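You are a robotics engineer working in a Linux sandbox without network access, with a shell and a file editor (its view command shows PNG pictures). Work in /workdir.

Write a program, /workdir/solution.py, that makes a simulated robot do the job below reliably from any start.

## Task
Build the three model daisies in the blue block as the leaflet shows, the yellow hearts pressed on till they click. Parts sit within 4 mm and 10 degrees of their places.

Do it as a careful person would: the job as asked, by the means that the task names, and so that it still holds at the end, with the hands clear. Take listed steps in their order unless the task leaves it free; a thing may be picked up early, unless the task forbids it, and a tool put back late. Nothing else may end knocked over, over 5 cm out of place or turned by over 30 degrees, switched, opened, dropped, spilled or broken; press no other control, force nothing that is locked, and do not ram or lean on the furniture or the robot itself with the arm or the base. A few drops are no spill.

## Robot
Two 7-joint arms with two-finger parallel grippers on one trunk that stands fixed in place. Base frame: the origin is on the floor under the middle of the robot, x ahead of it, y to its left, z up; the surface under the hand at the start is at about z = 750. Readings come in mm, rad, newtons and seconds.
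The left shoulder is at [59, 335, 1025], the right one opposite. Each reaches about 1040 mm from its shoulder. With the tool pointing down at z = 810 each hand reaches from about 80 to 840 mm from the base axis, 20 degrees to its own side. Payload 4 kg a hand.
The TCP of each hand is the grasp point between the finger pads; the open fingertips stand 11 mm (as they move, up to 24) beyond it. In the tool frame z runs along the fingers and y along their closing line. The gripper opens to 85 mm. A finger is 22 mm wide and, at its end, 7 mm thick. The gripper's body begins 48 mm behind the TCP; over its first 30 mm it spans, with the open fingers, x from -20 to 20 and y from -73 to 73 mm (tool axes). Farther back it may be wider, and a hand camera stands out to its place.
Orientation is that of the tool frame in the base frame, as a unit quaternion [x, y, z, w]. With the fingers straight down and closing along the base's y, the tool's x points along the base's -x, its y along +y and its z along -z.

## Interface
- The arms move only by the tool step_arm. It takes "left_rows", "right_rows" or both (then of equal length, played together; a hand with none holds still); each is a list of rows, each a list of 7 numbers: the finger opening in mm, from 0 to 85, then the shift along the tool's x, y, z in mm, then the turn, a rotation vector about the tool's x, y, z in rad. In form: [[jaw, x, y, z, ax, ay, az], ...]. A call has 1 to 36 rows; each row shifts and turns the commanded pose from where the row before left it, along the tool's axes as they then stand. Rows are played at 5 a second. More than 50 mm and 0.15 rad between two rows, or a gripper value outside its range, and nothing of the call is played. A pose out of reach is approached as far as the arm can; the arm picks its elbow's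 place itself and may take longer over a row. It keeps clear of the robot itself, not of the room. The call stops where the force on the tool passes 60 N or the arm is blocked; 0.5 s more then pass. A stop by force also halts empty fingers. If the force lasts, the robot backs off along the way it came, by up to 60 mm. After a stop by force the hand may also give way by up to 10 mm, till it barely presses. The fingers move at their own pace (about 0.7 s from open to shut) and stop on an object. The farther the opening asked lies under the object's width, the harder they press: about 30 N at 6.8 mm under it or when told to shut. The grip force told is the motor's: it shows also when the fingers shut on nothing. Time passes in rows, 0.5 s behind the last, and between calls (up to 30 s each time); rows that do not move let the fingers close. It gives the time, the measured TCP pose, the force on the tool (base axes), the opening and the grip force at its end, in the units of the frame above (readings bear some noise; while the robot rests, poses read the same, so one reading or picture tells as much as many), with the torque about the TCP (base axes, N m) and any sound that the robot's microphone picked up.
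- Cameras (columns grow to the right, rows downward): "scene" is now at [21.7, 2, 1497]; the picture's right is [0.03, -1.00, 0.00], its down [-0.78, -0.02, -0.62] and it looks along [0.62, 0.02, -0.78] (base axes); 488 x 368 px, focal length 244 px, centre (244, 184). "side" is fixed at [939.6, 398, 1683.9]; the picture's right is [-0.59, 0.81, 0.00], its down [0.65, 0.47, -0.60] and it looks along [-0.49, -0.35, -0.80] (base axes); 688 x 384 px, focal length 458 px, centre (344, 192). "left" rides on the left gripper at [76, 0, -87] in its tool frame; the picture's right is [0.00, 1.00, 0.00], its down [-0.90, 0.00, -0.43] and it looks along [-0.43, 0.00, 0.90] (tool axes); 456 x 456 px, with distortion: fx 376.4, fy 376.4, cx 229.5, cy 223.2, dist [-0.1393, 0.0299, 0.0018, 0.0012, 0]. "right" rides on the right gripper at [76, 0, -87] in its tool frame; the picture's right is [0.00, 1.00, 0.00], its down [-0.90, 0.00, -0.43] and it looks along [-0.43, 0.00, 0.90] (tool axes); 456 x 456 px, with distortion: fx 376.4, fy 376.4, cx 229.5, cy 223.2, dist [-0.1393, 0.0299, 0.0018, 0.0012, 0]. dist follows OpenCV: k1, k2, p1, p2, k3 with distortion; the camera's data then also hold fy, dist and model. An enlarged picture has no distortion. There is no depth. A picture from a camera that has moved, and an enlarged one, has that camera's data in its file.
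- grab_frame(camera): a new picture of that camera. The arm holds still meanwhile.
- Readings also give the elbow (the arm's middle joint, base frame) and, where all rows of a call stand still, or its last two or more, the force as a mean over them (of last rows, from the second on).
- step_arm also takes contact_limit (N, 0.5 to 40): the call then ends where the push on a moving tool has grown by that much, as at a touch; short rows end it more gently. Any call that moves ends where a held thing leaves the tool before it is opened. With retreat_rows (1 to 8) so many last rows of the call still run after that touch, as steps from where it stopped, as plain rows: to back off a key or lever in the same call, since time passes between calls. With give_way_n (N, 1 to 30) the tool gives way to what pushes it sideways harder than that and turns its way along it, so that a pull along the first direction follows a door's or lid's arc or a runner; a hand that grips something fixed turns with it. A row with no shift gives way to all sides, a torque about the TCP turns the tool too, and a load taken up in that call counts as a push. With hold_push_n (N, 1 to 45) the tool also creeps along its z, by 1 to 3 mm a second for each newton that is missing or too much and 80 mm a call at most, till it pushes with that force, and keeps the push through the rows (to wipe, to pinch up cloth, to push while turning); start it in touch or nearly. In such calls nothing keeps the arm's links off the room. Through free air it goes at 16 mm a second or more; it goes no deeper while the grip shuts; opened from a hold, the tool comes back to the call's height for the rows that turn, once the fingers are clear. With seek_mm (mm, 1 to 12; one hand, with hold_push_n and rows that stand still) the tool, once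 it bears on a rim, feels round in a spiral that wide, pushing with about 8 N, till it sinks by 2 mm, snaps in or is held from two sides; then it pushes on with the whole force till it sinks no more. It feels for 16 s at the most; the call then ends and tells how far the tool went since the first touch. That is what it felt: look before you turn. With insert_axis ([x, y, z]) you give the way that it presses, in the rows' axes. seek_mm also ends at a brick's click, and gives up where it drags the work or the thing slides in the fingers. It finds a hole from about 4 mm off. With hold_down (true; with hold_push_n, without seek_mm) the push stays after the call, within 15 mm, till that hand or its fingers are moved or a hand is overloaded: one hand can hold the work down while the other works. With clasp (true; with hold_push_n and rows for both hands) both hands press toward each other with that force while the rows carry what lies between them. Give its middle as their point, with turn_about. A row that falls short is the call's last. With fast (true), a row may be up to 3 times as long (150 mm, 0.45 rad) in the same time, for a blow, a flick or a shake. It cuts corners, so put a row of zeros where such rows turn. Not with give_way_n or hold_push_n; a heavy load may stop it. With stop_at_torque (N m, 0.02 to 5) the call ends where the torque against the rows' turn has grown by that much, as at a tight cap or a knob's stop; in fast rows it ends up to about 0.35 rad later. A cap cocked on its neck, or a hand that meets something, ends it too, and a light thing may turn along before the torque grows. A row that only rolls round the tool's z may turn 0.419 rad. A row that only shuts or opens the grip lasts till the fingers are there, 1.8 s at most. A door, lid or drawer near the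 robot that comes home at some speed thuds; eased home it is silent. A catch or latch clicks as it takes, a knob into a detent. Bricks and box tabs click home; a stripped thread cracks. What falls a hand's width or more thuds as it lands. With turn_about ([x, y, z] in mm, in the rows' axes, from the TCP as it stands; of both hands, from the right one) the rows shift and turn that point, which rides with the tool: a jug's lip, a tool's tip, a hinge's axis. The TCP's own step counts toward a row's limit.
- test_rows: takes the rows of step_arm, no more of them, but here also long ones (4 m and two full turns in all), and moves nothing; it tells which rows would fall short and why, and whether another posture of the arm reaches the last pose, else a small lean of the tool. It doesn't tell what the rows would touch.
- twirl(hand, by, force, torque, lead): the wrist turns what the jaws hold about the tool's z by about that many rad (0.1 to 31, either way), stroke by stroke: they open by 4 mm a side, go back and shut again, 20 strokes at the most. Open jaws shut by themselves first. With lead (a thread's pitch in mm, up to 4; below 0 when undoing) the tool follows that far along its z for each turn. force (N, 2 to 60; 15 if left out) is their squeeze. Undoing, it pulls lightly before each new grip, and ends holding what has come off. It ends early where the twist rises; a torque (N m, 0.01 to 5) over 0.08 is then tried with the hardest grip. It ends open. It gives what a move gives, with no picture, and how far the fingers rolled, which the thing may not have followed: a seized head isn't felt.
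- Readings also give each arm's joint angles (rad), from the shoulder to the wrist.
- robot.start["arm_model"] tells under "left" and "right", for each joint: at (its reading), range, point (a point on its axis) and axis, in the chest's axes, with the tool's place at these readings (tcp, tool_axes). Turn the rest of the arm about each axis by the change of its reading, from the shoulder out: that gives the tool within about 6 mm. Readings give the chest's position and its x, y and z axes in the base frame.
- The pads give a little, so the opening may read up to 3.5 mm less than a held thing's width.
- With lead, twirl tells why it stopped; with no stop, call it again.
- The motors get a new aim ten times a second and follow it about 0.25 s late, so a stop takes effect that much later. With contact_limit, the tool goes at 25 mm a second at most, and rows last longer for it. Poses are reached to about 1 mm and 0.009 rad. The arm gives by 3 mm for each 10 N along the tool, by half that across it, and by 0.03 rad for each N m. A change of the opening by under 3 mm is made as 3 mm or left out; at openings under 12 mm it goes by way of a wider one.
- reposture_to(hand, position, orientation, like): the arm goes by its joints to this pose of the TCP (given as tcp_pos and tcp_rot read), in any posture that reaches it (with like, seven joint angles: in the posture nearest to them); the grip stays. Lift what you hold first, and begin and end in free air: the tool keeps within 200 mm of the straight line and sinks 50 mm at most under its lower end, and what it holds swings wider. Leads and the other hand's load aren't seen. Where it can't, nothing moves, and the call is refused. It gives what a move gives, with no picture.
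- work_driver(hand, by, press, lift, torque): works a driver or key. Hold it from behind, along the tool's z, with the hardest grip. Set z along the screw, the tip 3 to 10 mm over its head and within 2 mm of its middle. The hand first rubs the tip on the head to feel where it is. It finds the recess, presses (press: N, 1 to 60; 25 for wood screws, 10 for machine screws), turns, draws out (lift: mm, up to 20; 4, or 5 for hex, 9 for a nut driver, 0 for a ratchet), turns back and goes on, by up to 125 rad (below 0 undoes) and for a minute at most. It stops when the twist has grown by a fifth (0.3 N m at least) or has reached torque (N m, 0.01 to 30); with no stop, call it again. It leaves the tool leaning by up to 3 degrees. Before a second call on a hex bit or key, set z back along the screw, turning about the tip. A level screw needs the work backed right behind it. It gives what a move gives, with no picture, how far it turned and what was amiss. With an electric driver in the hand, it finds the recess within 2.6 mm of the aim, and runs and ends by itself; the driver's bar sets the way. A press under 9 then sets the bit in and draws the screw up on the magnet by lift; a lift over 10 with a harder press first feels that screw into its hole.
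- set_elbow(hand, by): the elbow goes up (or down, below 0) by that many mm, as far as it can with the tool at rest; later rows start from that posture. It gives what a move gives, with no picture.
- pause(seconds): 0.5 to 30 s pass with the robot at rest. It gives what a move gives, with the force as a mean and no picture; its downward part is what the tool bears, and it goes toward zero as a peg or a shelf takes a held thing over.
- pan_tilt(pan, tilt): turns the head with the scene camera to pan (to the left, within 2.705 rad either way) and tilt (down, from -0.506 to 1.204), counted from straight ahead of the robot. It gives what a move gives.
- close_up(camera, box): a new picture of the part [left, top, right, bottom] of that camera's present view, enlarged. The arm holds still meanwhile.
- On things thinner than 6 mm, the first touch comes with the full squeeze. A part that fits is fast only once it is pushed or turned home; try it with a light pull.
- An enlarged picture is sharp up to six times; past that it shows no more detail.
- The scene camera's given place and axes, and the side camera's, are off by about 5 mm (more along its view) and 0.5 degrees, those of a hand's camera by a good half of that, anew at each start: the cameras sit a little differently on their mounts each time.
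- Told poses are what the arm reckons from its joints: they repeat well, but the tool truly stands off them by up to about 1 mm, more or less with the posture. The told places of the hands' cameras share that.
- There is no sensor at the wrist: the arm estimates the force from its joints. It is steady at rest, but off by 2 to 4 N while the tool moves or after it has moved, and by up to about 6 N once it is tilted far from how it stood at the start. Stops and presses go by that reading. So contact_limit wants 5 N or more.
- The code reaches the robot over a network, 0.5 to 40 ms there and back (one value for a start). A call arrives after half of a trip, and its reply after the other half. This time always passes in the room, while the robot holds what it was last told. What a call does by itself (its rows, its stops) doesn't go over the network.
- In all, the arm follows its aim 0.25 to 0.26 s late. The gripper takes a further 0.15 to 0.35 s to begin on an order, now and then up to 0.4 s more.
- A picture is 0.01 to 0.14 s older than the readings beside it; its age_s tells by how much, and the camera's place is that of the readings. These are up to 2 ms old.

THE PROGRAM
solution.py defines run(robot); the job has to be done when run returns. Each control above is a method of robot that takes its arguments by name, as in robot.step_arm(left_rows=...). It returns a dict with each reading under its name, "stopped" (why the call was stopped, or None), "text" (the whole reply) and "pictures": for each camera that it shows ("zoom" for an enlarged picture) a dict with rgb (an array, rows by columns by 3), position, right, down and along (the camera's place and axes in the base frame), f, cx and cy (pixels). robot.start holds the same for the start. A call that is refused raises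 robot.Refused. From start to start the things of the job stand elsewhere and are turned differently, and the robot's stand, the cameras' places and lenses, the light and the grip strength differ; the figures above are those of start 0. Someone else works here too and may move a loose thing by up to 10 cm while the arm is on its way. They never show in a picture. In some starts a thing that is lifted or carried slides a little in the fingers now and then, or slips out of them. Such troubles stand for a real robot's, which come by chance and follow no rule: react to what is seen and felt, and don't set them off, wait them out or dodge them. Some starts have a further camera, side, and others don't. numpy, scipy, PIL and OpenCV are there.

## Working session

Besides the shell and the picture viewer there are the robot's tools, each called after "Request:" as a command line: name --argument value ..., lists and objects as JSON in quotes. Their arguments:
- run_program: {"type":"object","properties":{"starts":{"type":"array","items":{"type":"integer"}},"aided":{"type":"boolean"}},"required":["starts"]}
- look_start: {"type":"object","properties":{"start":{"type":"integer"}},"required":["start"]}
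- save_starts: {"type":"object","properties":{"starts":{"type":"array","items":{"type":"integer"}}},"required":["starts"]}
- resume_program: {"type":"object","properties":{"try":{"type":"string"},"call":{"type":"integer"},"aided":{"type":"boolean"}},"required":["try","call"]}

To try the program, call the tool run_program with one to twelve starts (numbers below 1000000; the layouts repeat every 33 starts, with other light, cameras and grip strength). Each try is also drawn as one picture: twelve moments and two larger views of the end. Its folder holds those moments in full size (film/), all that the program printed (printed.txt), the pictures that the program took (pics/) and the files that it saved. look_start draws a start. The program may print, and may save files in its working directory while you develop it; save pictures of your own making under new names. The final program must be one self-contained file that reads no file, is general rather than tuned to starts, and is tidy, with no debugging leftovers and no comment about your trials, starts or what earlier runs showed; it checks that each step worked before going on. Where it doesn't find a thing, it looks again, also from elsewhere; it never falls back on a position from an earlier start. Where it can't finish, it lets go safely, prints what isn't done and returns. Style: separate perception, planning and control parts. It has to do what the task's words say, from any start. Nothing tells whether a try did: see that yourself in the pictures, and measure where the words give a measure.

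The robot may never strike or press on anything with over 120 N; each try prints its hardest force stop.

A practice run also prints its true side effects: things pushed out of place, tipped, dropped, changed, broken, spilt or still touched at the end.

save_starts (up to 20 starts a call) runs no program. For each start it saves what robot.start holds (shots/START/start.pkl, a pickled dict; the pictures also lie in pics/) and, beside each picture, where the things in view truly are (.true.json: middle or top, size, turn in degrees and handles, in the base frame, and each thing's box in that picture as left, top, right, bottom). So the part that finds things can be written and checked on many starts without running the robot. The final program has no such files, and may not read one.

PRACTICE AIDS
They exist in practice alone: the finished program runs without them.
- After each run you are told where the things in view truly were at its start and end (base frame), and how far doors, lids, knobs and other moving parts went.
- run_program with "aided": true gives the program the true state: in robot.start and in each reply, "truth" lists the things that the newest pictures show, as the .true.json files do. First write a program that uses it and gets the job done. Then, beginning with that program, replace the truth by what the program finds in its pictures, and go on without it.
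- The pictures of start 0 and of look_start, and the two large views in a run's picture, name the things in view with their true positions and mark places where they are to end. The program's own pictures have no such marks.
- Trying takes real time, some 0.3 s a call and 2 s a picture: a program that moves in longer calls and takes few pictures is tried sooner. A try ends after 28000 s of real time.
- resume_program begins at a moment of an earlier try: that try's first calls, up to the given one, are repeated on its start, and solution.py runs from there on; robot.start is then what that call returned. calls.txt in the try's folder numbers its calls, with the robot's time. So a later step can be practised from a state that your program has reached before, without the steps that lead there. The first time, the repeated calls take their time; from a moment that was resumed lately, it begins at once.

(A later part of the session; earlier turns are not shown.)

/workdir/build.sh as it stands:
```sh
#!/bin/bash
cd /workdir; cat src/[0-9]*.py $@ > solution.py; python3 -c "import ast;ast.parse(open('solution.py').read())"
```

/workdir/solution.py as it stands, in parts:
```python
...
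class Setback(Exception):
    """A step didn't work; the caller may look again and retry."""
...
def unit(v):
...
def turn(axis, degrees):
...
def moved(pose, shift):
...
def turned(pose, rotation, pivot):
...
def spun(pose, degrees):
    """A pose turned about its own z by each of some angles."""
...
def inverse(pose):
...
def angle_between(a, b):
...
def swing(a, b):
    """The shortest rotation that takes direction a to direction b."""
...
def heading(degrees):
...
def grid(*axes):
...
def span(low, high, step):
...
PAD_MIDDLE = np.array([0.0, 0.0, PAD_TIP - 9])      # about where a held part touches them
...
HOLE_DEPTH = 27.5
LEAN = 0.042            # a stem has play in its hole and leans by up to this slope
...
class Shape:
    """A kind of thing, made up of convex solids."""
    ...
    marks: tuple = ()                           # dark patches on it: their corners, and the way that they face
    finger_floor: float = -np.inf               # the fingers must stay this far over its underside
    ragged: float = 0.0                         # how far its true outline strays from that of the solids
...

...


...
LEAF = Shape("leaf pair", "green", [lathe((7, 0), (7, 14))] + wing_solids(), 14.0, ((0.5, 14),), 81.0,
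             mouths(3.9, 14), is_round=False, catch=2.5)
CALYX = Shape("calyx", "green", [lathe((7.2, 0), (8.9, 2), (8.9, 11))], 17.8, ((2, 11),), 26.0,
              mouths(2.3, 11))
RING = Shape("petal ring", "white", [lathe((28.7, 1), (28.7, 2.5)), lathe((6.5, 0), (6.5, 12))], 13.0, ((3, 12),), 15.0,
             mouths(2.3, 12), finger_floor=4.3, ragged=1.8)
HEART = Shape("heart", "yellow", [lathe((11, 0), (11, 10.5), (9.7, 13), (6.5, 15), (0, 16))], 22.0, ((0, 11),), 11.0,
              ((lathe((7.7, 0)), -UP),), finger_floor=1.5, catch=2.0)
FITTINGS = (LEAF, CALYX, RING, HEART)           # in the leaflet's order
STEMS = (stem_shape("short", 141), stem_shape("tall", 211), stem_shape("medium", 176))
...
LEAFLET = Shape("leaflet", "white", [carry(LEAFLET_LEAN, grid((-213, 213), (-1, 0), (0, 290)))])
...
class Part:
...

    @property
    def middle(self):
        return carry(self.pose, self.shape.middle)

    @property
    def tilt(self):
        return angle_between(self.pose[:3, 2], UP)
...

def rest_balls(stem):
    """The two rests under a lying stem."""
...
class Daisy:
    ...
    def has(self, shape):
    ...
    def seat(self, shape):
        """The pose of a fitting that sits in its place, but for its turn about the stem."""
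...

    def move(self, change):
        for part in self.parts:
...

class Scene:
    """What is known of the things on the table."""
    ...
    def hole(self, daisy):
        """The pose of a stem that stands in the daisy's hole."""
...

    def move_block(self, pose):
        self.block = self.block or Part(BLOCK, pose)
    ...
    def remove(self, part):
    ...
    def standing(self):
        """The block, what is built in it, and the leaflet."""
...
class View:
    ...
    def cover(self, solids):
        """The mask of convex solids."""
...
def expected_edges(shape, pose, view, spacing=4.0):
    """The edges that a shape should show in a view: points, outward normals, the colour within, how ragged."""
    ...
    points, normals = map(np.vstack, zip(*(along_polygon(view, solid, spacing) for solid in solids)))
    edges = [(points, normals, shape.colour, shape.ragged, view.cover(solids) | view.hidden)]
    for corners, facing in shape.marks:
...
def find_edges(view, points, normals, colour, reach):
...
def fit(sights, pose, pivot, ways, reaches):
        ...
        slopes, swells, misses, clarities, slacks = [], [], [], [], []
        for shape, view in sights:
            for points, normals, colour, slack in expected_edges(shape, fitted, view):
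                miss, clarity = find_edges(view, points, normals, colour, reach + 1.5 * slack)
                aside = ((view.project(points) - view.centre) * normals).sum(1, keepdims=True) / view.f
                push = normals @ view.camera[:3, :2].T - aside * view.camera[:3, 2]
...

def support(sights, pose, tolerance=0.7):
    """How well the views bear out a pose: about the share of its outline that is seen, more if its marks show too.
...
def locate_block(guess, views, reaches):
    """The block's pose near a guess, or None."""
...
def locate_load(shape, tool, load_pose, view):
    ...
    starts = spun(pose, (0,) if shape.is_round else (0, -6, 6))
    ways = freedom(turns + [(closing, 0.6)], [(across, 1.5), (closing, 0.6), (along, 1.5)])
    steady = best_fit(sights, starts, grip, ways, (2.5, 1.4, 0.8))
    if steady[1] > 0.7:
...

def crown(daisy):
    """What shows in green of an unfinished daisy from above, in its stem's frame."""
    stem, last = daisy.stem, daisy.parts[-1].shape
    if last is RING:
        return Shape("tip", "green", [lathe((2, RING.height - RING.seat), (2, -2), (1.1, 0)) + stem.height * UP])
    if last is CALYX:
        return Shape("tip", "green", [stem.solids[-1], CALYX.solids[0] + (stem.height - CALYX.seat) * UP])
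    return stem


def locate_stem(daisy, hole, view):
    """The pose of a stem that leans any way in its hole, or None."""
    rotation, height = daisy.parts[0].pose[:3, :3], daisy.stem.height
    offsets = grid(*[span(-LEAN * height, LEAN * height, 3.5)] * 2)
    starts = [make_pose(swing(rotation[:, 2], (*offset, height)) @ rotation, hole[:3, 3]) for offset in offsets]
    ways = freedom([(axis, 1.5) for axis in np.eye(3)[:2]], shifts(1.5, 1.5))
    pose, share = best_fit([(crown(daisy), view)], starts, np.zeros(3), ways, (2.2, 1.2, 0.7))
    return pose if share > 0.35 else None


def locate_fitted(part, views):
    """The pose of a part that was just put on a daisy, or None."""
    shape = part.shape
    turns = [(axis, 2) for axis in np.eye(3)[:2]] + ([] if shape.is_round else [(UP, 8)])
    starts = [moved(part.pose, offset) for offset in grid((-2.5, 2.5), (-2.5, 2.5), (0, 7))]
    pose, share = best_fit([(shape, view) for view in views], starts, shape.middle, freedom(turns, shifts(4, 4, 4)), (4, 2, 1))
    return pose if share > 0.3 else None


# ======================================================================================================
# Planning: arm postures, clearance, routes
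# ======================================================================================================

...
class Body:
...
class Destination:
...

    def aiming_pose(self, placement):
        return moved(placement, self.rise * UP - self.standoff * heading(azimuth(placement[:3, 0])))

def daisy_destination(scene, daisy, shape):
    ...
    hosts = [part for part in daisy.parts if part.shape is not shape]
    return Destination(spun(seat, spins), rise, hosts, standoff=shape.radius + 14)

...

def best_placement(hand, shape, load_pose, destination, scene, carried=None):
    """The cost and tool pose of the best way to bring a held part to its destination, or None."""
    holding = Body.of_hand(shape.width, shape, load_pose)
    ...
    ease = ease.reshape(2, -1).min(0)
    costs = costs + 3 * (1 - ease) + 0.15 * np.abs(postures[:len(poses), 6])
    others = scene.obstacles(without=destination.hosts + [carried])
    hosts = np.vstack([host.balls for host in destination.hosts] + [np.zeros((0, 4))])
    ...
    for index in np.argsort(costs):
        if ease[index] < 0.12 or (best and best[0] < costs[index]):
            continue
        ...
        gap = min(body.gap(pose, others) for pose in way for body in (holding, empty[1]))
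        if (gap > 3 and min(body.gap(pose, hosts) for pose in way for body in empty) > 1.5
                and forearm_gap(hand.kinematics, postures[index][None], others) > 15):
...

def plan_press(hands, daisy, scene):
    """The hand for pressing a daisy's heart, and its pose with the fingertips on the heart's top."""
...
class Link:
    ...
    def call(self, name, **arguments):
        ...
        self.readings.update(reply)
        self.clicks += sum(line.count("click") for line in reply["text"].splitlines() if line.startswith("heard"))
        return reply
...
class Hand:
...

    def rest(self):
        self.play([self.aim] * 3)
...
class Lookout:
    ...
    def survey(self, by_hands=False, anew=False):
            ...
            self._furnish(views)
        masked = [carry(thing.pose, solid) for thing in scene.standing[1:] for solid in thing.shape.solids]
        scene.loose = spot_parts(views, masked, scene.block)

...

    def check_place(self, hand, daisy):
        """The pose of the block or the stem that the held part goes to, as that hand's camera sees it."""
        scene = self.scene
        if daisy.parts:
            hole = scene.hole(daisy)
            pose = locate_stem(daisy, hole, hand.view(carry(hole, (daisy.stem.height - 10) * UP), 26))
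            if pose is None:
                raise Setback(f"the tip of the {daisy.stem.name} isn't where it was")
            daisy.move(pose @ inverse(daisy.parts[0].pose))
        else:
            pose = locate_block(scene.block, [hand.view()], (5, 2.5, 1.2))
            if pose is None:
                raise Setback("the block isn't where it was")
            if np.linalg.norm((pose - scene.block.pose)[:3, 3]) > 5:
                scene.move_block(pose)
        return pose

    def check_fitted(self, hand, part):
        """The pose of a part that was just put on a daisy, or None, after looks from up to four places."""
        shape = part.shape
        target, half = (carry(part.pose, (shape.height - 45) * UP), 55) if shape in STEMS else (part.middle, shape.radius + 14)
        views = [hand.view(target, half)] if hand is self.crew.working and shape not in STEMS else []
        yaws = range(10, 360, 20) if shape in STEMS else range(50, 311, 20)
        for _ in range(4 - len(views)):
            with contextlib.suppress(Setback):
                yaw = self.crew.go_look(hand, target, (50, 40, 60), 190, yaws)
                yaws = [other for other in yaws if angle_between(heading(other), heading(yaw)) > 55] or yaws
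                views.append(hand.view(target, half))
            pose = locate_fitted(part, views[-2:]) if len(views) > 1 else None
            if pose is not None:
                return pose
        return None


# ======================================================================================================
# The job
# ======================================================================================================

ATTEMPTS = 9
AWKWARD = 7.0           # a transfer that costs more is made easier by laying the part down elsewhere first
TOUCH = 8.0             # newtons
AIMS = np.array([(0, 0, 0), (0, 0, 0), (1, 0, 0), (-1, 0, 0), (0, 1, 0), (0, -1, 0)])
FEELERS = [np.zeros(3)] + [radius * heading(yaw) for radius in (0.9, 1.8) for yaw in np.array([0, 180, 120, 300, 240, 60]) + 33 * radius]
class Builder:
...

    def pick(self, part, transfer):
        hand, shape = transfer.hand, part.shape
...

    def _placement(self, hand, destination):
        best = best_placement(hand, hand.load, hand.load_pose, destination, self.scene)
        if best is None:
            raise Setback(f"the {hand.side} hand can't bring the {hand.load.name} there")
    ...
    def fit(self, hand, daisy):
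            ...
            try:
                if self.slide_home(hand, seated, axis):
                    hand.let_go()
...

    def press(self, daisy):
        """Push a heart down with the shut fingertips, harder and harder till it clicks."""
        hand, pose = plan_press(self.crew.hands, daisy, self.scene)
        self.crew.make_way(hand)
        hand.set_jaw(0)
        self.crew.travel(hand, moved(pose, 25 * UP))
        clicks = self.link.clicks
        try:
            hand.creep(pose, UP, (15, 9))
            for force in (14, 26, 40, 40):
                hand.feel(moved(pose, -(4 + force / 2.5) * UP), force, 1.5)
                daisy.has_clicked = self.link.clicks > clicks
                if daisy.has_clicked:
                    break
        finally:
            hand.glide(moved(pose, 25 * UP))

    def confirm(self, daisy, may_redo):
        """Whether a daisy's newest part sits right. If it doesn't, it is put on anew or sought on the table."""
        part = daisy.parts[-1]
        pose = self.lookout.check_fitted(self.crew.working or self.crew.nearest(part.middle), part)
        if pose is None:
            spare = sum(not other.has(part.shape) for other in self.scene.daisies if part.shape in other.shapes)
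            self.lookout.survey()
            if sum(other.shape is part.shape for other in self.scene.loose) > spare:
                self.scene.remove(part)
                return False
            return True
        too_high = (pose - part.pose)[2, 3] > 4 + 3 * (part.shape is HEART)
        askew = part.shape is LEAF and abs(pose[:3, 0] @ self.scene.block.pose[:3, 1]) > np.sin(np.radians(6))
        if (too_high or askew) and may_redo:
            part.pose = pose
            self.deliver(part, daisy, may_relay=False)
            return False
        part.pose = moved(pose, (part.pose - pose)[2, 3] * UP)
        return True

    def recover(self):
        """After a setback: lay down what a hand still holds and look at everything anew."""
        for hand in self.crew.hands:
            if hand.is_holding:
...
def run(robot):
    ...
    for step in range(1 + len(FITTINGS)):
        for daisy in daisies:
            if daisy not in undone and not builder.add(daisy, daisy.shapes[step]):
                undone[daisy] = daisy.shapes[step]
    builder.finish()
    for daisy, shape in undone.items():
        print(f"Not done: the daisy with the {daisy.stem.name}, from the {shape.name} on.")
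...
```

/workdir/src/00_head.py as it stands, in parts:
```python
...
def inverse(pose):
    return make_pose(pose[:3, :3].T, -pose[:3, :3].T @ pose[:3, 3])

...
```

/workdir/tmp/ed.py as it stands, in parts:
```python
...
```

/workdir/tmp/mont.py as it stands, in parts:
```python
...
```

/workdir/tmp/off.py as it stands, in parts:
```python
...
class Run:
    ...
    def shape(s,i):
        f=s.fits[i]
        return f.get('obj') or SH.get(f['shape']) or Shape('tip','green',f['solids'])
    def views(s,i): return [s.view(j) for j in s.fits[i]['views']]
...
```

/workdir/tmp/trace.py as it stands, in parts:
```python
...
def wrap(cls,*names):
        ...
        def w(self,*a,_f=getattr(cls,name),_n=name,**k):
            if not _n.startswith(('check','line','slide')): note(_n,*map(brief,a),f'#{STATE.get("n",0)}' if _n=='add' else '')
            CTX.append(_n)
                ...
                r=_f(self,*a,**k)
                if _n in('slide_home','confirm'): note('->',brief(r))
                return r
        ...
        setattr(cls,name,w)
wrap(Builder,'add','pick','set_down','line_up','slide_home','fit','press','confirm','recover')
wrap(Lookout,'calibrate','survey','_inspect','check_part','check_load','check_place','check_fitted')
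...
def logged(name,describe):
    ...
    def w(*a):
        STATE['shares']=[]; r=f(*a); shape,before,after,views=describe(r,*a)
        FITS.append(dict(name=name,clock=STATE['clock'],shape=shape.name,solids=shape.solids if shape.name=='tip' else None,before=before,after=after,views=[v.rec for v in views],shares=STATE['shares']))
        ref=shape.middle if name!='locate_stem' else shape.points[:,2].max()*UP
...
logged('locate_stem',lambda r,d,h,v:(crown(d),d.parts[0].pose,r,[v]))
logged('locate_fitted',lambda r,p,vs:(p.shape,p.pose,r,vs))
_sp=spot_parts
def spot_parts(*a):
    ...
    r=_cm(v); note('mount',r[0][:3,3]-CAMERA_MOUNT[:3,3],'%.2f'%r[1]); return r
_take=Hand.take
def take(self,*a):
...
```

View /workdir/tmp/show.png

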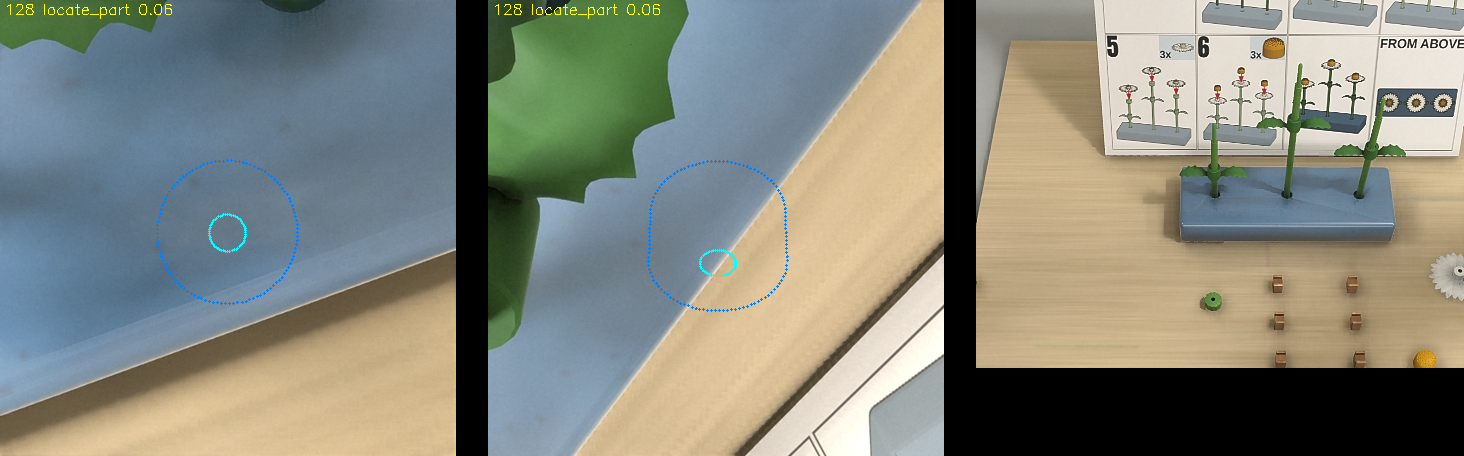

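```bash
cd /workdir
python3 - <<'EOF'
exec(open('tmp/ed.py').read())
rep('00_head','    return make_pose(pose[:3, :3].T, -pose[:3, :3].T @ pose[:3, 3])','    return np.linalg.inv(pose)')
EOF
cat > tmp/t_blk.py <<'EOF'
exec(open('/workdir/tmp/off.py').read())
import copy
variants={}
for name,marks,sw in (('r6',[(6.0,34)],1.5),('r4',[(3.9,31.5)],1.5),('r4z30',[(3.9,30.5)],1.5),('both',[(6.0,34),(3.9,31.5)],1.5)):
    b=copy.copy(BLOCK); b.marks=[(lathe(m)+(a,0,0),UP) for a in HOLES for m in marks]; b.swell=sw; variants[name]=b
ims=[]
for run in sys.argv[1:]:
    R=Run(run)
    for i,f in enumerate(R.fits):
        if f['name']!='locate_block' or len(f['views'])<2 or i>0: continue
        r=R.rec[f['views'][0]]; t=[truth_part(t) for t in r['truth'] if 'block' in t['name']][0]
        vs=R.views(i); print(run,i,end=' ')
        for name,b in variants.items():
            p,s=best_fit([(b,v) for v in vs],[f['before']],BLOCK.middle,freedom([(UP,3)],shifts(6,6)),(14,7,3,1.5))
            print(name,(p-t.pose)[:2,3].round(1),'%.1f'%(azimuth(p[:3,0])-azimuth(t.pose[:3,0])),'s %.2f'%s,end=' | ')
        print()
        for v in vs:
            im=draw(v,variants['r4'],t.pose,k=4); c=np.int32(v.project(carry(t.pose,(0,0,34)))*4); ims.append(im[max(0,c[1]-300):c[1]+300,max(0,c[0]-170):c[0]+170])
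sheet(ims[:4],'show',4)
EOF
python3 tmp/t_blk.py 013_start0 013_start16 012_start0 012_start16
```

```text
013_start0 0 r6 [-0.7  0.1] 0.0 s 0.45 | r4 [-0.7  0.1] 0.0 s 0.71 | r4z30 [-0.7  0.1] 0.0 s 0.57 | both [-0.7  0. ] 0.0 s 0.78 | 
013_start16 0 r6 [-0.1  1.4] 0.3 s 0.38 | r4 [-0.1  1.6] 0.3 s 0.67 | r4z30 [-0.1  1.6] 0.3 s 0.58 | both [-0.1  1.5] 0.3 s 0.76 | 
012_start0 0 r6 [-1.1  0.3] -0.2 s 0.38 | r4 [-1.1  0.2] -0.2 s 0.73 | r4z30 [-1.1  0.3] -0.2 s 0.64 | both [-1.1  0.2] -0.2 s 0.74 | 
012_start16 0 r6 [0.2 1.7] 0.3 s 0.51 | r4 [0.2 1.7] 0.3 s 0.87 | r4z30 [0.2 1.6] 0.3 s 0.81 | both [0.2 1.7] 0.3 s 0.94 | 
```

View /workdir/tmp/show.png

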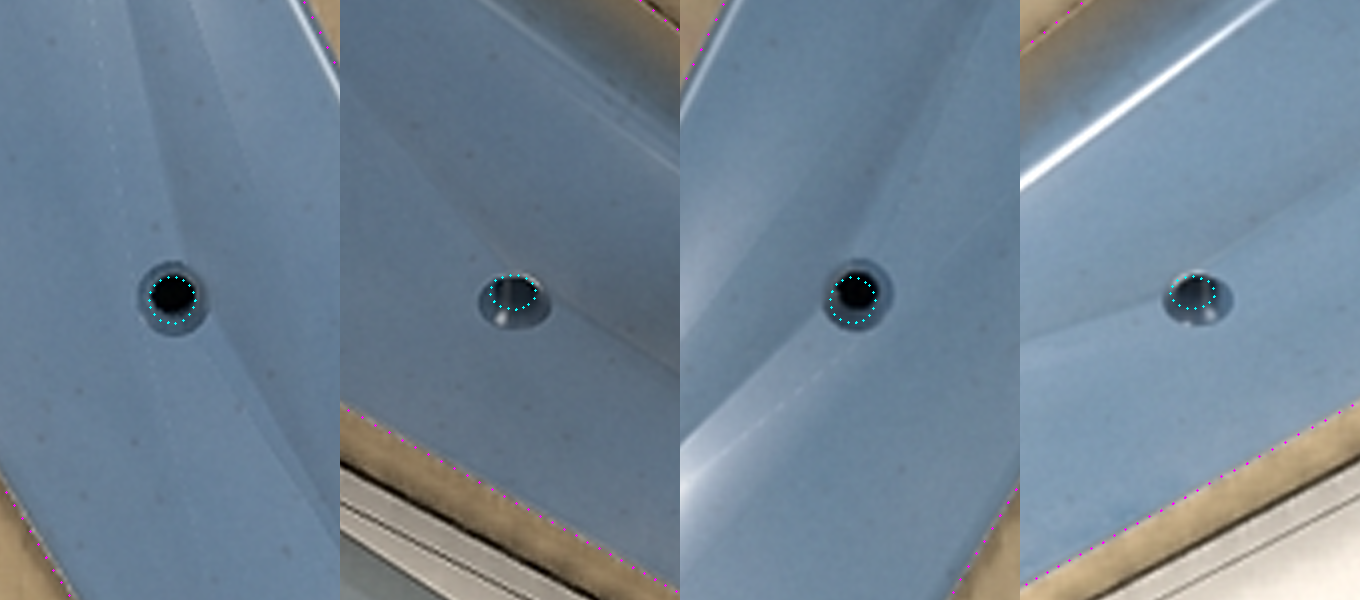

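```bash
cd /workdir && python3 - <<'EOF'
exec(open('tmp/ed.py').read())
# shapes
rep('05_shapes','    finger_floor: float','    screens: tuple = ()                         # solids that hide its outline or have its colour\n    finger_floor: float')
rep('05_shapes','((0, 11),), 11.0,','((0, 11),), 11.0,')
sub('05_shapes','    def move(self, change):','class Scene','''    def leaning(self, foot, point):
        """The move that takes the stem's foot to one place and leans it through another."""
        pose = self.parts[0].pose
        return make_pose(swing(pose[:3, 2], point - foot) @ pose[:3, :3], foot) @ inverse(pose)

    def leanings(self, foot, step):
        """Moves to all the leans that the stem may have, with its tip a step apart."""
        tips = grid(*[span(-LEAN * self.stem.height, LEAN * self.stem.height, step)] * 2, [self.stem.height])
        return [self.leaning(foot, foot + tip) for tip in tips]

    def move(self, change):
        for part in self.parts:
            part.pose = change @ part.pose


''')
rep('05_shapes','''    def move_block(self, pose):''','''    def foot(self, daisy):
        return self.hole(daisy)[:3, 3]

    def move_block(self, pose):''')
rep('05_shapes','''    @property
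    def tip(self):
        return carry(self.parts[0].pose, self.stem.height * UP)

''','')
rep('05_shapes','''def rest_balls''','''def swollen(solids, margin):
    return [(solid[:, None] + margin * np.vstack([np.eye(3), -np.eye(3)])).reshape(-1, 3) for solid in solids]


def rest_balls''')
# view
rep('10_view','''    edges = [(points, normals, shape.colour, shape.ragged, view.cover(solids) | view.hidden)]''','''    covered = view.cover(solids + [carry(pose, screen) for screen in shape.screens])
    edges = [(points, normals, shape.colour, shape.ragged, covered | view.hidden)]''')
rep('10_view','def support(sights, pose, tolerance=0.7):','def support(sights, pose):')
rep('10_view','''    for shape, view in sights:
        for points, normals, colour, slack in expected_edges(shape, pose, view):
            miss, clarity = find_edges(view, points, normals, colour, 1.5''','''    for shape, view in sights:
        tolerance = max(0.7, shape.swell)
        for points, normals, colour, slack in expected_edges(shape, pose, view):
            miss, clarity = find_edges(view, points, normals, colour, 1.5''')
# locate
rep('20_locate','''    ways = freedom(turns + [(closing, 0.6)], [(across, 1.5), (closing, 0.6), (along, 1.5)])
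''','''    sight = unit(carry(pose, grip) - view.camera[:3, 3])
    ways = freedom(turns + [(closing, 0.6)], [(np.cross(closing, sight), 1.5), (closing, 0.6), (sight, 0.2)])
''')
sub('20_locate','def crown',None,'''def crown(daisy):
    """What shows in green of an unfinished daisy from above, in its stem's frame."""
    stem, last = daisy.stem, daisy.parts[-1].shape
    if last is RING:
        return Shape("tip", "green", [lathe((2, RING.height - RING.seat), (2, -2), (1.1, 0)) + stem.height * UP])
    solids = [stem.solids[-1], CALYX.solids[0] + (stem.height - CALYX.seat) * UP] if last is CALYX else stem.solids
    leaves = [carry(inverse(daisy.parts[0].pose) @ leaf.pose, solid) for leaf in daisy.parts[1:2] for solid in LEAF.solids]
    return Shape("tip", "green", solids, screens=swollen(leaves, 1.5))


def locate_stem(daisy, foot, view):
    """The pose of a stem that leans any way in its hole, or None."""
    starts = [change @ daisy.parts[0].pose for change in daisy.leanings(foot, 3.5)]
    ways = freedom([(axis, 1.5) for axis in np.eye(3)[:2]], shifts(1.2, 1.2))
    pose, share = best_fit([(crown(daisy), view)], starts, np.zeros(3), ways, (2.2, 1.2, 0.7))
    return pose if share > 0.4 else None


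def locate_fitted(part, daisy, foot, views):
    """The pose of a part that was put on a daisy, or None."""
    shape, sights = part.shape, [(part.shape, view) for view in views]
    turns = [(axis, 1.5) for axis in np.eye(3)[:2]] + ([] if shape.is_round else [(UP, 8)])
    ways = freedom(turns, shifts(4, 4, 4))
    starts = [moved(change @ part.pose, rise * UP) for change in daisy.leanings(foot, 7) for rise in (0, 7)]
    pose, share = best_fit(sights, starts, shape.middle, ways, (4, 2, 1))
    if share < 0.6 and not shape.is_round:
        starts = [pose, *spun(daisy.leaning(foot, foot + UP) @ part.pose, range(0, 180, 12))]
        pose, share = best_fit(sights, starts, shape.middle, ways, (7, 4, 2, 1))
    return pose if share > 0.4 else None


''')
# grasp
rep('35_grasp','''    return Destination(spun(seat, spins), rise, hosts, standoff=shape.radius + 14)''','''    poses = spun(seat, spins)
    return Destination(poses, rise, hosts, standoff=max(45.0, shape.radius + 14),
                       shunned=scene.block.pose[:3, 0] * {CALYX: 1.7, RING: 1.0}.get(shape, 0.0))''')
rep('35_grasp','''
    def aiming_pose''','''    shunned: np.ndarray = field(default_factory=lambda: np.zeros(3))    # looking this way, it has leaves behind it

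    def aiming_pose''')
rep('35_grasp','''def best_placement(hand, shape, load_pose, destination, scene, carried=None):
    """The cost and tool pose of the best way to bring a held part to its destination, or None."""''','''def best_placement(hand, shape, load_pose, destination, scene, carried=None, strict=True):
    """The cost and tool pose of the best way to bring a held part to its destination, or None.

    A plan made before the part is taken is strict, so that it still holds if the part sits a little otherwise.
    """''')
rep('35_grasp','''0.15 * np.abs(postures[:len(poses), 6])
''','''0.15 * np.abs(postures[:len(poses), 6]) + np.cross(UP, poses[:, :3, 1]).dot(destination.shunned) ** 2
''')
rep('35_grasp','if ease[index] < 0.12 or','if ease[index] < (0.12 if strict else 0.03) or')
rep('35_grasp','(gap > 3 and min(body.gap(pose, hosts) for pose in way for body in empty) > 1.5','(min(gap - 1.5, *(body.gap(pose, hosts) for pose in way for body in empty)) > (1.5 if strict else -1.0)')
rep('35_grasp','''def plan_press''','''def plan_truing(hands, daisy, scene):
    """The hand for setting a daisy right by its heart, the pose of its grip, and the move that it has to make."""
    heart, foot = daisy.parts[-1], scene.foot(daisy)
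    change = turned(daisy.leaning(foot, foot + UP), turn(UP, -scene.leaf_turn(daisy.parts[1].pose)), foot)
    destination = Destination(np.array([change @ heart.pose]), 25.0, daisy.parts[:-1])
    transfer = plan_transfer(hands, heart, destination, scene)
    if transfer is None:
        raise Setback("no hand gets at the heart")
    return transfer, change


def plan_press''')
rep('05_shapes','''    def move_block(self, pose):''','''    def leaf_turn(self, pose):
        """By how many degrees a leaf pair is turned from the block's length."""
        return (azimuth(pose[:3, 0]) - azimuth(self.block.pose[:3, 0]) + 90) % 180 - 90

    def move_block(self, pose):''')
# control
rep('40_control','''sum(line.count("click") for line in reply["text"].splitlines() if line.startswith("heard"))''','''sum(line.startswith("heard") and ("snap" in line or "click" in line) for line in reply["text"].splitlines())''')
rep('40_control','''    @property
    def body(self):''','''    @property
    def force(self):
        return self._reading("force")

    @property
    def body(self):''')
rep('40_control','''    def rest(self):''','''    def push(self, goal):
        """Set the aim beyond what the tool bears on, so that the arm presses like a spring."""
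        self.play([*to_poses(along_route(self.line_to(goal), 2.0)), goal, goal])

    def rest(self):''')
# lookout
rep('50_lookout','''        masked = [carry(thing.pose, solid) for thing in scene.standing[1:] for solid in thing.shape.solids]
        scene.loose = spot_parts(views, masked, scene.block)''','''        masked = [carry(thing.pose, solid) for thing in scene.standing[1:] for solid in thing.shape.solids]
        scene.loose = spot_parts(views, swollen(masked, 8.0), scene.block)''')
sub('50_lookout','    def check_place',None,'''    def check_place(self, hand, daisy):
        """The pose of the block or the stem that the held part goes to, as that hand's camera sees it."""
        scene, foot = self.scene, self.scene.foot(daisy)
        if daisy.parts:
            pose = locate_stem(daisy, foot, hand.view(foot + (daisy.stem.height - 10) * UP, 26))
            if pose is None:
                raise Setback(f"the tip of the {daisy.stem.name} isn't where it was")
            daisy.move(pose @ inverse(daisy.parts[0].pose))
            return pose
        view = hand.view()
        if view.project(foot + HOLE_DEPTH * UP).min() < 10:
            return scene.block.pose
        pose = locate_block(scene.block, [view], (5, 2.5, 1.2))
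        if pose is None:
            raise Setback("the block isn't where it was")
        if np.linalg.norm((pose - scene.block.pose)[:3, 3]) > 5:
            scene.move_block(pose)
        return pose

    def check_fitted(self, daisy, part):
        """The pose of a part that was put on a daisy, or None, after looks from up to four places."""
        shape, foot = part.shape, self.scene.foot(daisy)
        hand = self.crew.working or self.crew.nearest(foot)
        target, half = (carry(part.pose, (shape.height - 45) * UP), 55) if shape in STEMS else (part.middle, shape.radius + 16)
        yaws = azimuth(self.scene.block.pose[:3, 0]) + grid((90, 270), range(-55, 56, 22)).sum(1)
        views = []
        for look in range(4):
            with contextlib.suppress(Setback):
                yaw = self.crew.go_look(hand, target, (50, 40, 60), 190, yaws)
                apart = [other for other in yaws if 55 < angle_between(heading(other), heading(yaw)) < 135]
                yaws = apart if look % 2 == 0 and apart else yaws
                views.append(hand.view(target, half))
                pose = locate_fitted(part, daisy, foot, views[-2:]) if len(views) > 1 else None
                if pose is not None:
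                    daisy.move(daisy.leaning(foot, carry(pose, max(shape.middle[2], shape.height - 45) * UP)))
                    return pose
            if look == 1:
                hand, yaws = self.crew.other(hand), np.arange(0, 360, 20)
        return None


''')
# job
rep('60_job','destination, self.scene)\n        if best is None','destination, self.scene, strict=False)\n        if best is None')
rep('60_job','if self.slide_home(hand, seated, axis):','if self.slide_home(hand, seated, axis) or self.link.clicks > clicks:')
rep('60_job','(0, 1, 0), (0, -1, 0)])','(0, 1, 0), (0, -1, 0), (2, 0, 0), (-2, 0, 0)])')
sub('60_job','    def press(self','    def recover','''    def press(self, daisy):
        """Push a heart down with the shut fingertips, harder and harder till it clicks."""
        hand, pose = plan_press(self.crew.hands, daisy, self.scene)
        self.crew.make_way(hand)
        hand.set_jaw(0)
        self.crew.travel(hand, moved(pose, 25 * UP))
        try:
            hand.creep(pose, UP, (15, 9, 4))
            clicks, idle, goal = self.link.clicks, hand.force[2], moved(pose, -2 * UP)
            while not daisy.has_clicked and hand.force[2] - idle < FIRMEST and (pose - goal)[2, 3] < 55:
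                drift = (hand.pose - pose)[:3, 3]
                if drift[2] < -9:
                    raise Setback("the fingertips found no heart to press")
                goal = moved(goal, -4 * UP - 0.5 * drift * (1, 1, 0))
                hand.push(goal)
                daisy.has_clicked = self.link.clicks > clicks
        finally:
            hand.glide(moved(pose, 25 * UP), 8)

    def confirm(self, daisy, may_redo):
        """Whether a daisy's newest part sits right. If it doesn't, it is put on anew or sought on the table."""
        part = daisy.parts[-1]
        pose = self.lookout.check_fitted(daisy, part)
        if pose is None:
            spare = sum(not other.has(part.shape) for other in self.scene.daisies if part.shape in other.shapes)
            self.lookout.survey()
            if sum(other.shape is part.shape for other in self.scene.loose) > spare:
                self.scene.remove(part)
                return False
            return True
        too_high = (pose - part.pose)[2, 3] > 4
        askew = part.shape is LEAF and abs(self.scene.leaf_turn(pose)) > 6
        if (too_high or askew) and may_redo and not daisy.has_clicked:
            part.pose = pose
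            self.deliver(part, daisy, may_relay=False)
            return False
        if part.shape is LEAF:
            part.pose = moved(pose, (part.pose - pose)[2, 3] * UP)
        return True

    def true_up(self, daisy):
        """See that a finished daisy stands upright with its leaves along the block; else set it so by its heart."""
        leaf, heart = daisy.parts[1], daisy.parts[-1]
        for attempt in range(5):
            with contextlib.suppress(Setback):
                poses = [self.lookout.check_fitted(daisy, part) for part in (leaf, heart)]
                if poses[0] is not None:
                    leaf.pose = spun(leaf.pose, [self.scene.leaf_turn(poses[0]) - self.scene.leaf_turn(leaf.pose)])[0]
                aside = np.linalg.norm((heart.middle - self.scene.foot(daisy))[:2])
                is_true = aside < 3.2 and abs(self.scene.leaf_turn(leaf.pose)) < 6
                if is_true or attempt == 4:
                    return is_true
                transfer, change = plan_truing(self.crew.hands, daisy, self.scene)
                hand = transfer.hand
                try:
                    self.grip(heart, transfer, 20.0)
                    hand.glide(change @ hand.aim, 2.0)
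                    daisy.move(change)
                    hand.let_go()
                finally:
                    hand.glide(moved(hand.aim, 30 * UP))
        return False

''')
sub('60_job','    def pick(self','    def _placement','''    def grip(self, part, transfer, hover):
        """Look at a part from so high over it, go down and close the fingers on it."""
        hand, shape = transfer.hand, part.shape
        self.crew.make_way(hand)
        hand.set_jaw(shape.width + OPENING)
        grip = part.pose @ inverse(transfer.load_pose)
        way = way_up(grip)
        self.crew.travel(hand, moved(grip, hover * way))
        self.lookout.check_part(hand, part, carry(grip, PAD_MIDDLE))
        grip = part.pose @ inverse(transfer.load_pose)
        if not hand.creep(grip, way, (24, 14)):
            hand.feel(grip, TOUCH, 3.0)
        short = (inverse(hand.pose) @ grip)[:3, 3]
        if np.linalg.norm(short) > 3.5:
            raise Setback(f"something is in the way to the {shape.name}")
        hand.take(shape, moved(transfer.load_pose, short * (1, 0, 1)))

    def pick(self, part, transfer):
        hand, grip = transfer.hand, part.pose @ inverse(transfer.load_pose)
        lift = 45.0 if part in self.scene.loose else part.shape.entry + 14
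        self.lookout.misses.append(part.middle)
        try:
            self.grip(part, transfer, max(HOVER, lift - 7))
            self.scene.remove(part)
            self.lookout.misses.pop()
        finally:
            hand.back_off(grip, lift)
        self.lookout.check_load(hand)

''')
rep('60_job','''                hand = transfer.hand
                try:
                    self.grip(heart, transfer, 20.0)''','''                hand, grip = transfer.hand, heart.pose @ inverse(transfer.load_pose)
                try:
                    self.grip(heart, transfer, HOVER)''')
rep('60_job','''                    hand.glide(moved(hand.aim, 30 * UP))
''','''                    hand.back_off(grip, 30)
''')
rep('40_control','''    def rest(self):''','''    def back_off(self, grip, distance):
        """Rise from the pose of a grip, if the hand has come as far as that."""
        if np.linalg.norm((self.aim - grip)[:3, 3]) < 30:
            self.glide(moved(self.aim, distance * way_up(grip)))

    def rest(self):''')
rep('60_job','TOUCH = 8.0             # newtons\n','TOUCH, FIRMEST = 8.0, 48.0      # newtons\n')
rep('60_job','''    builder.finish()
''','''    for daisy in daisies:
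        if daisy not in undone and not builder.true_up(daisy):
            print(f"The daisy with the {daisy.stem.name} may not stand quite true.")
    builder.finish()
''')
s=open('tmp/trace.py').read()
s=s.replace("lambda r,p,vs:(p.shape,p.pose,r,vs))\n_sp","lambda r,p,d,f,vs:(p.shape,p.pose,r,vs))\n_sp").replace("'confirm','recover')","'confirm','recover','true_up','grip')").replace("if _n in('slide_home','confirm')","if _n in('slide_home','confirm','true_up')").replace("if not _n.startswith(('check','line','slide'))","if not _n.startswith(('check','line','slide')) and (_n!='grip' or 'true_up' in CTX)")
s=s.replace("solids=shape.solids if shape.name=='tip' else None,","solids=shape.solids if shape.name=='tip' else None,screens=shape.screens,").replace("f'#{STATE.get(\"n\",0)}' if _n=='add'","f'#{STATE.get(\"n\",0)}' if _n in('add','true_up')")
s=s.replace("_take=Hand.take","_push=Hand.push\ndef push(self,g):\n    _push(self,g); STATE['push']=(self.pose-g)[:3,3]; note('push',(self.pose-g)[:3,3],'F',self.force)\nHand.push=push\n_take=Hand.take")
open('tmp/trace.py','w').write(s)
s=open('tmp/off.py').read().replace("Shape('tip','green',f['solids'])","Shape('tip','green',f['solids'],screens=f.get('screens',()))"); open('tmp/off.py','w').write(s)
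EOF
./build.sh tmp/trace.py; python3 -m pyflakes solution.py 2>/dev/null | head; grep -n "\.tip\b" src/*.py
cat > tmp/t1.py <<'EOF'
exec(open('/workdir/tmp/off.py').read())
R=Run('013_start0'); T=R.rec[-1]['truth']
sc=Scene(); sc.block=[truth_part(t) for t in T if 'block' in t['name']][0]
sc.leaflet=Part(LEAFLET,make_pose(turn(UP,-90)@turn(UP,0),(680,20,762)))
print(carry(sc.leaflet.pose,LEAFLET.points).round()[[0,1]])
for d in sc.daisies:
    d.parts=[Part(d.stem,sc.hole(d))]
    for s in FITTINGS: d.parts.append(Part(s,d.seat(s)))
    f=sc.foot(d); d.move(d.leaning(f,f+(4,3,150))); d.parts[1].pose=spun(d.parts[1].pose,[12])[0]
import pickle
st=pickle.load(open(sorted(glob.glob('/workdir/shots/*/start.pkl'))[0],'rb'))
class L: readings=st
hands=[Hand(L,s) for s in ('left','right')]
for d in sc.daisies:
    t0=time.time(); tr,ch=plan_truing(hands,d,sc); print(tr.hand.side,tr.cost,sc.leaf_turn(ch@d.parts[1].pose),carry(ch,d.parts[-1].middle)-sc.foot(d),time.time()-t0)
    print(plan_press(hands,d,sc)[1][:3,2])
EOF
python3 tmp/t1.py
```

```text
[[ 679.  233.  762.]
 [ 547.  233. 1020.]]Traceback (most recent call last):
  File "/workdir/tmp/t1.py", line 15, in <module>
    t0=time.time(); tr,ch=plan_truing(hands,d,sc); print(tr.hand.side,tr.cost,sc.leaf_turn(ch@d.parts[1].pose),carry(ch,d.parts[-1].middle)-sc.foot(d),time.time()-t0)
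                          ~~~~~~~~~~~^^^^^^^^^^^^
  File "<string>", line 1193, in plan_truing
Setback: no hand gets at the heart
```

```bash
cd /workdir; ls; ls src tmp; wc -l src/*; cat tmp/t1.py
```

```text
build.sh
pics
runs
shots
solution.py
src
start0
tmp
src:
00_head.py
05_shapes.py
10_view.py
15_survey.py
20_locate.py
30_plan.py
35_grasp.py
40_control.py
45_crew.py
50_lookout.py
60_job.py

tmp:
a.png
b.png
base.py
c.png
cal.py
d1.py
dev1.py
dev2.py
devlib.py
ed.py
geo.py
hist.py
ims.pkl
kin.py
m.png
m2.png
mont.py
off.py
s.py
show.png
show.py
t.py
t1.py
t2.py
t3.py
t4.py
t_blk.py
t_load.py
t_stem.py
tr.sh
trace.py
truth.py
  109 src/00_head.py
  221 src/05_shapes.py
  180 src/10_view.py
  161 src/15_survey.py
  152 src/20_locate.py
  237 src/30_plan.py
  232 src/35_grasp.py
  182 src/40_control.py
   78 src/45_crew.py
  183 src/50_lookout.py
  271 src/60_job.py
 2006 total
exec(open('/workdir/tmp/off.py').read())
R=Run('013_start0'); T=R.rec[-1]['truth']
sc=Scene(); sc.block=[truth_part(t) for t in T if 'block' in t['name']][0]
sc.leaflet=Part(LEAFLET,make_pose(turn(UP,-90)@turn(UP,0),(680,20,762)))
print(carry(sc.leaflet.pose,LEAFLET.points).round()[[0,1]])
for d in sc.daisies:
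    d.parts=[Part(d.stem,sc.hole(d))]
    for s in FITTINGS: d.parts.append(Part(s,d.seat(s)))
    f=sc.foot(d); d.move(d.leaning(f,f+(4,3,150))); d.parts[1].pose=spun(d.parts[1].pose,[12])[0]
import pickle
st=pickle.load(open(sorted(glob.glob('/workdir/shots/*/start.pkl'))[0],'rb'))
class L: readings=st
hands=[Hand(L,s) for s in ('left','right')]
for d in sc.daisies:
    t0=time.time(); tr,ch=plan_truing(hands,d,sc); print(tr.hand.side,tr.cost,sc.leaf_turn(ch@d.parts[1].pose),carry(ch,d.parts[-1].middle)-sc.foot(d),time.time()-t0)
    print(plan_press(hands,d,sc)[1][:3,2])
```

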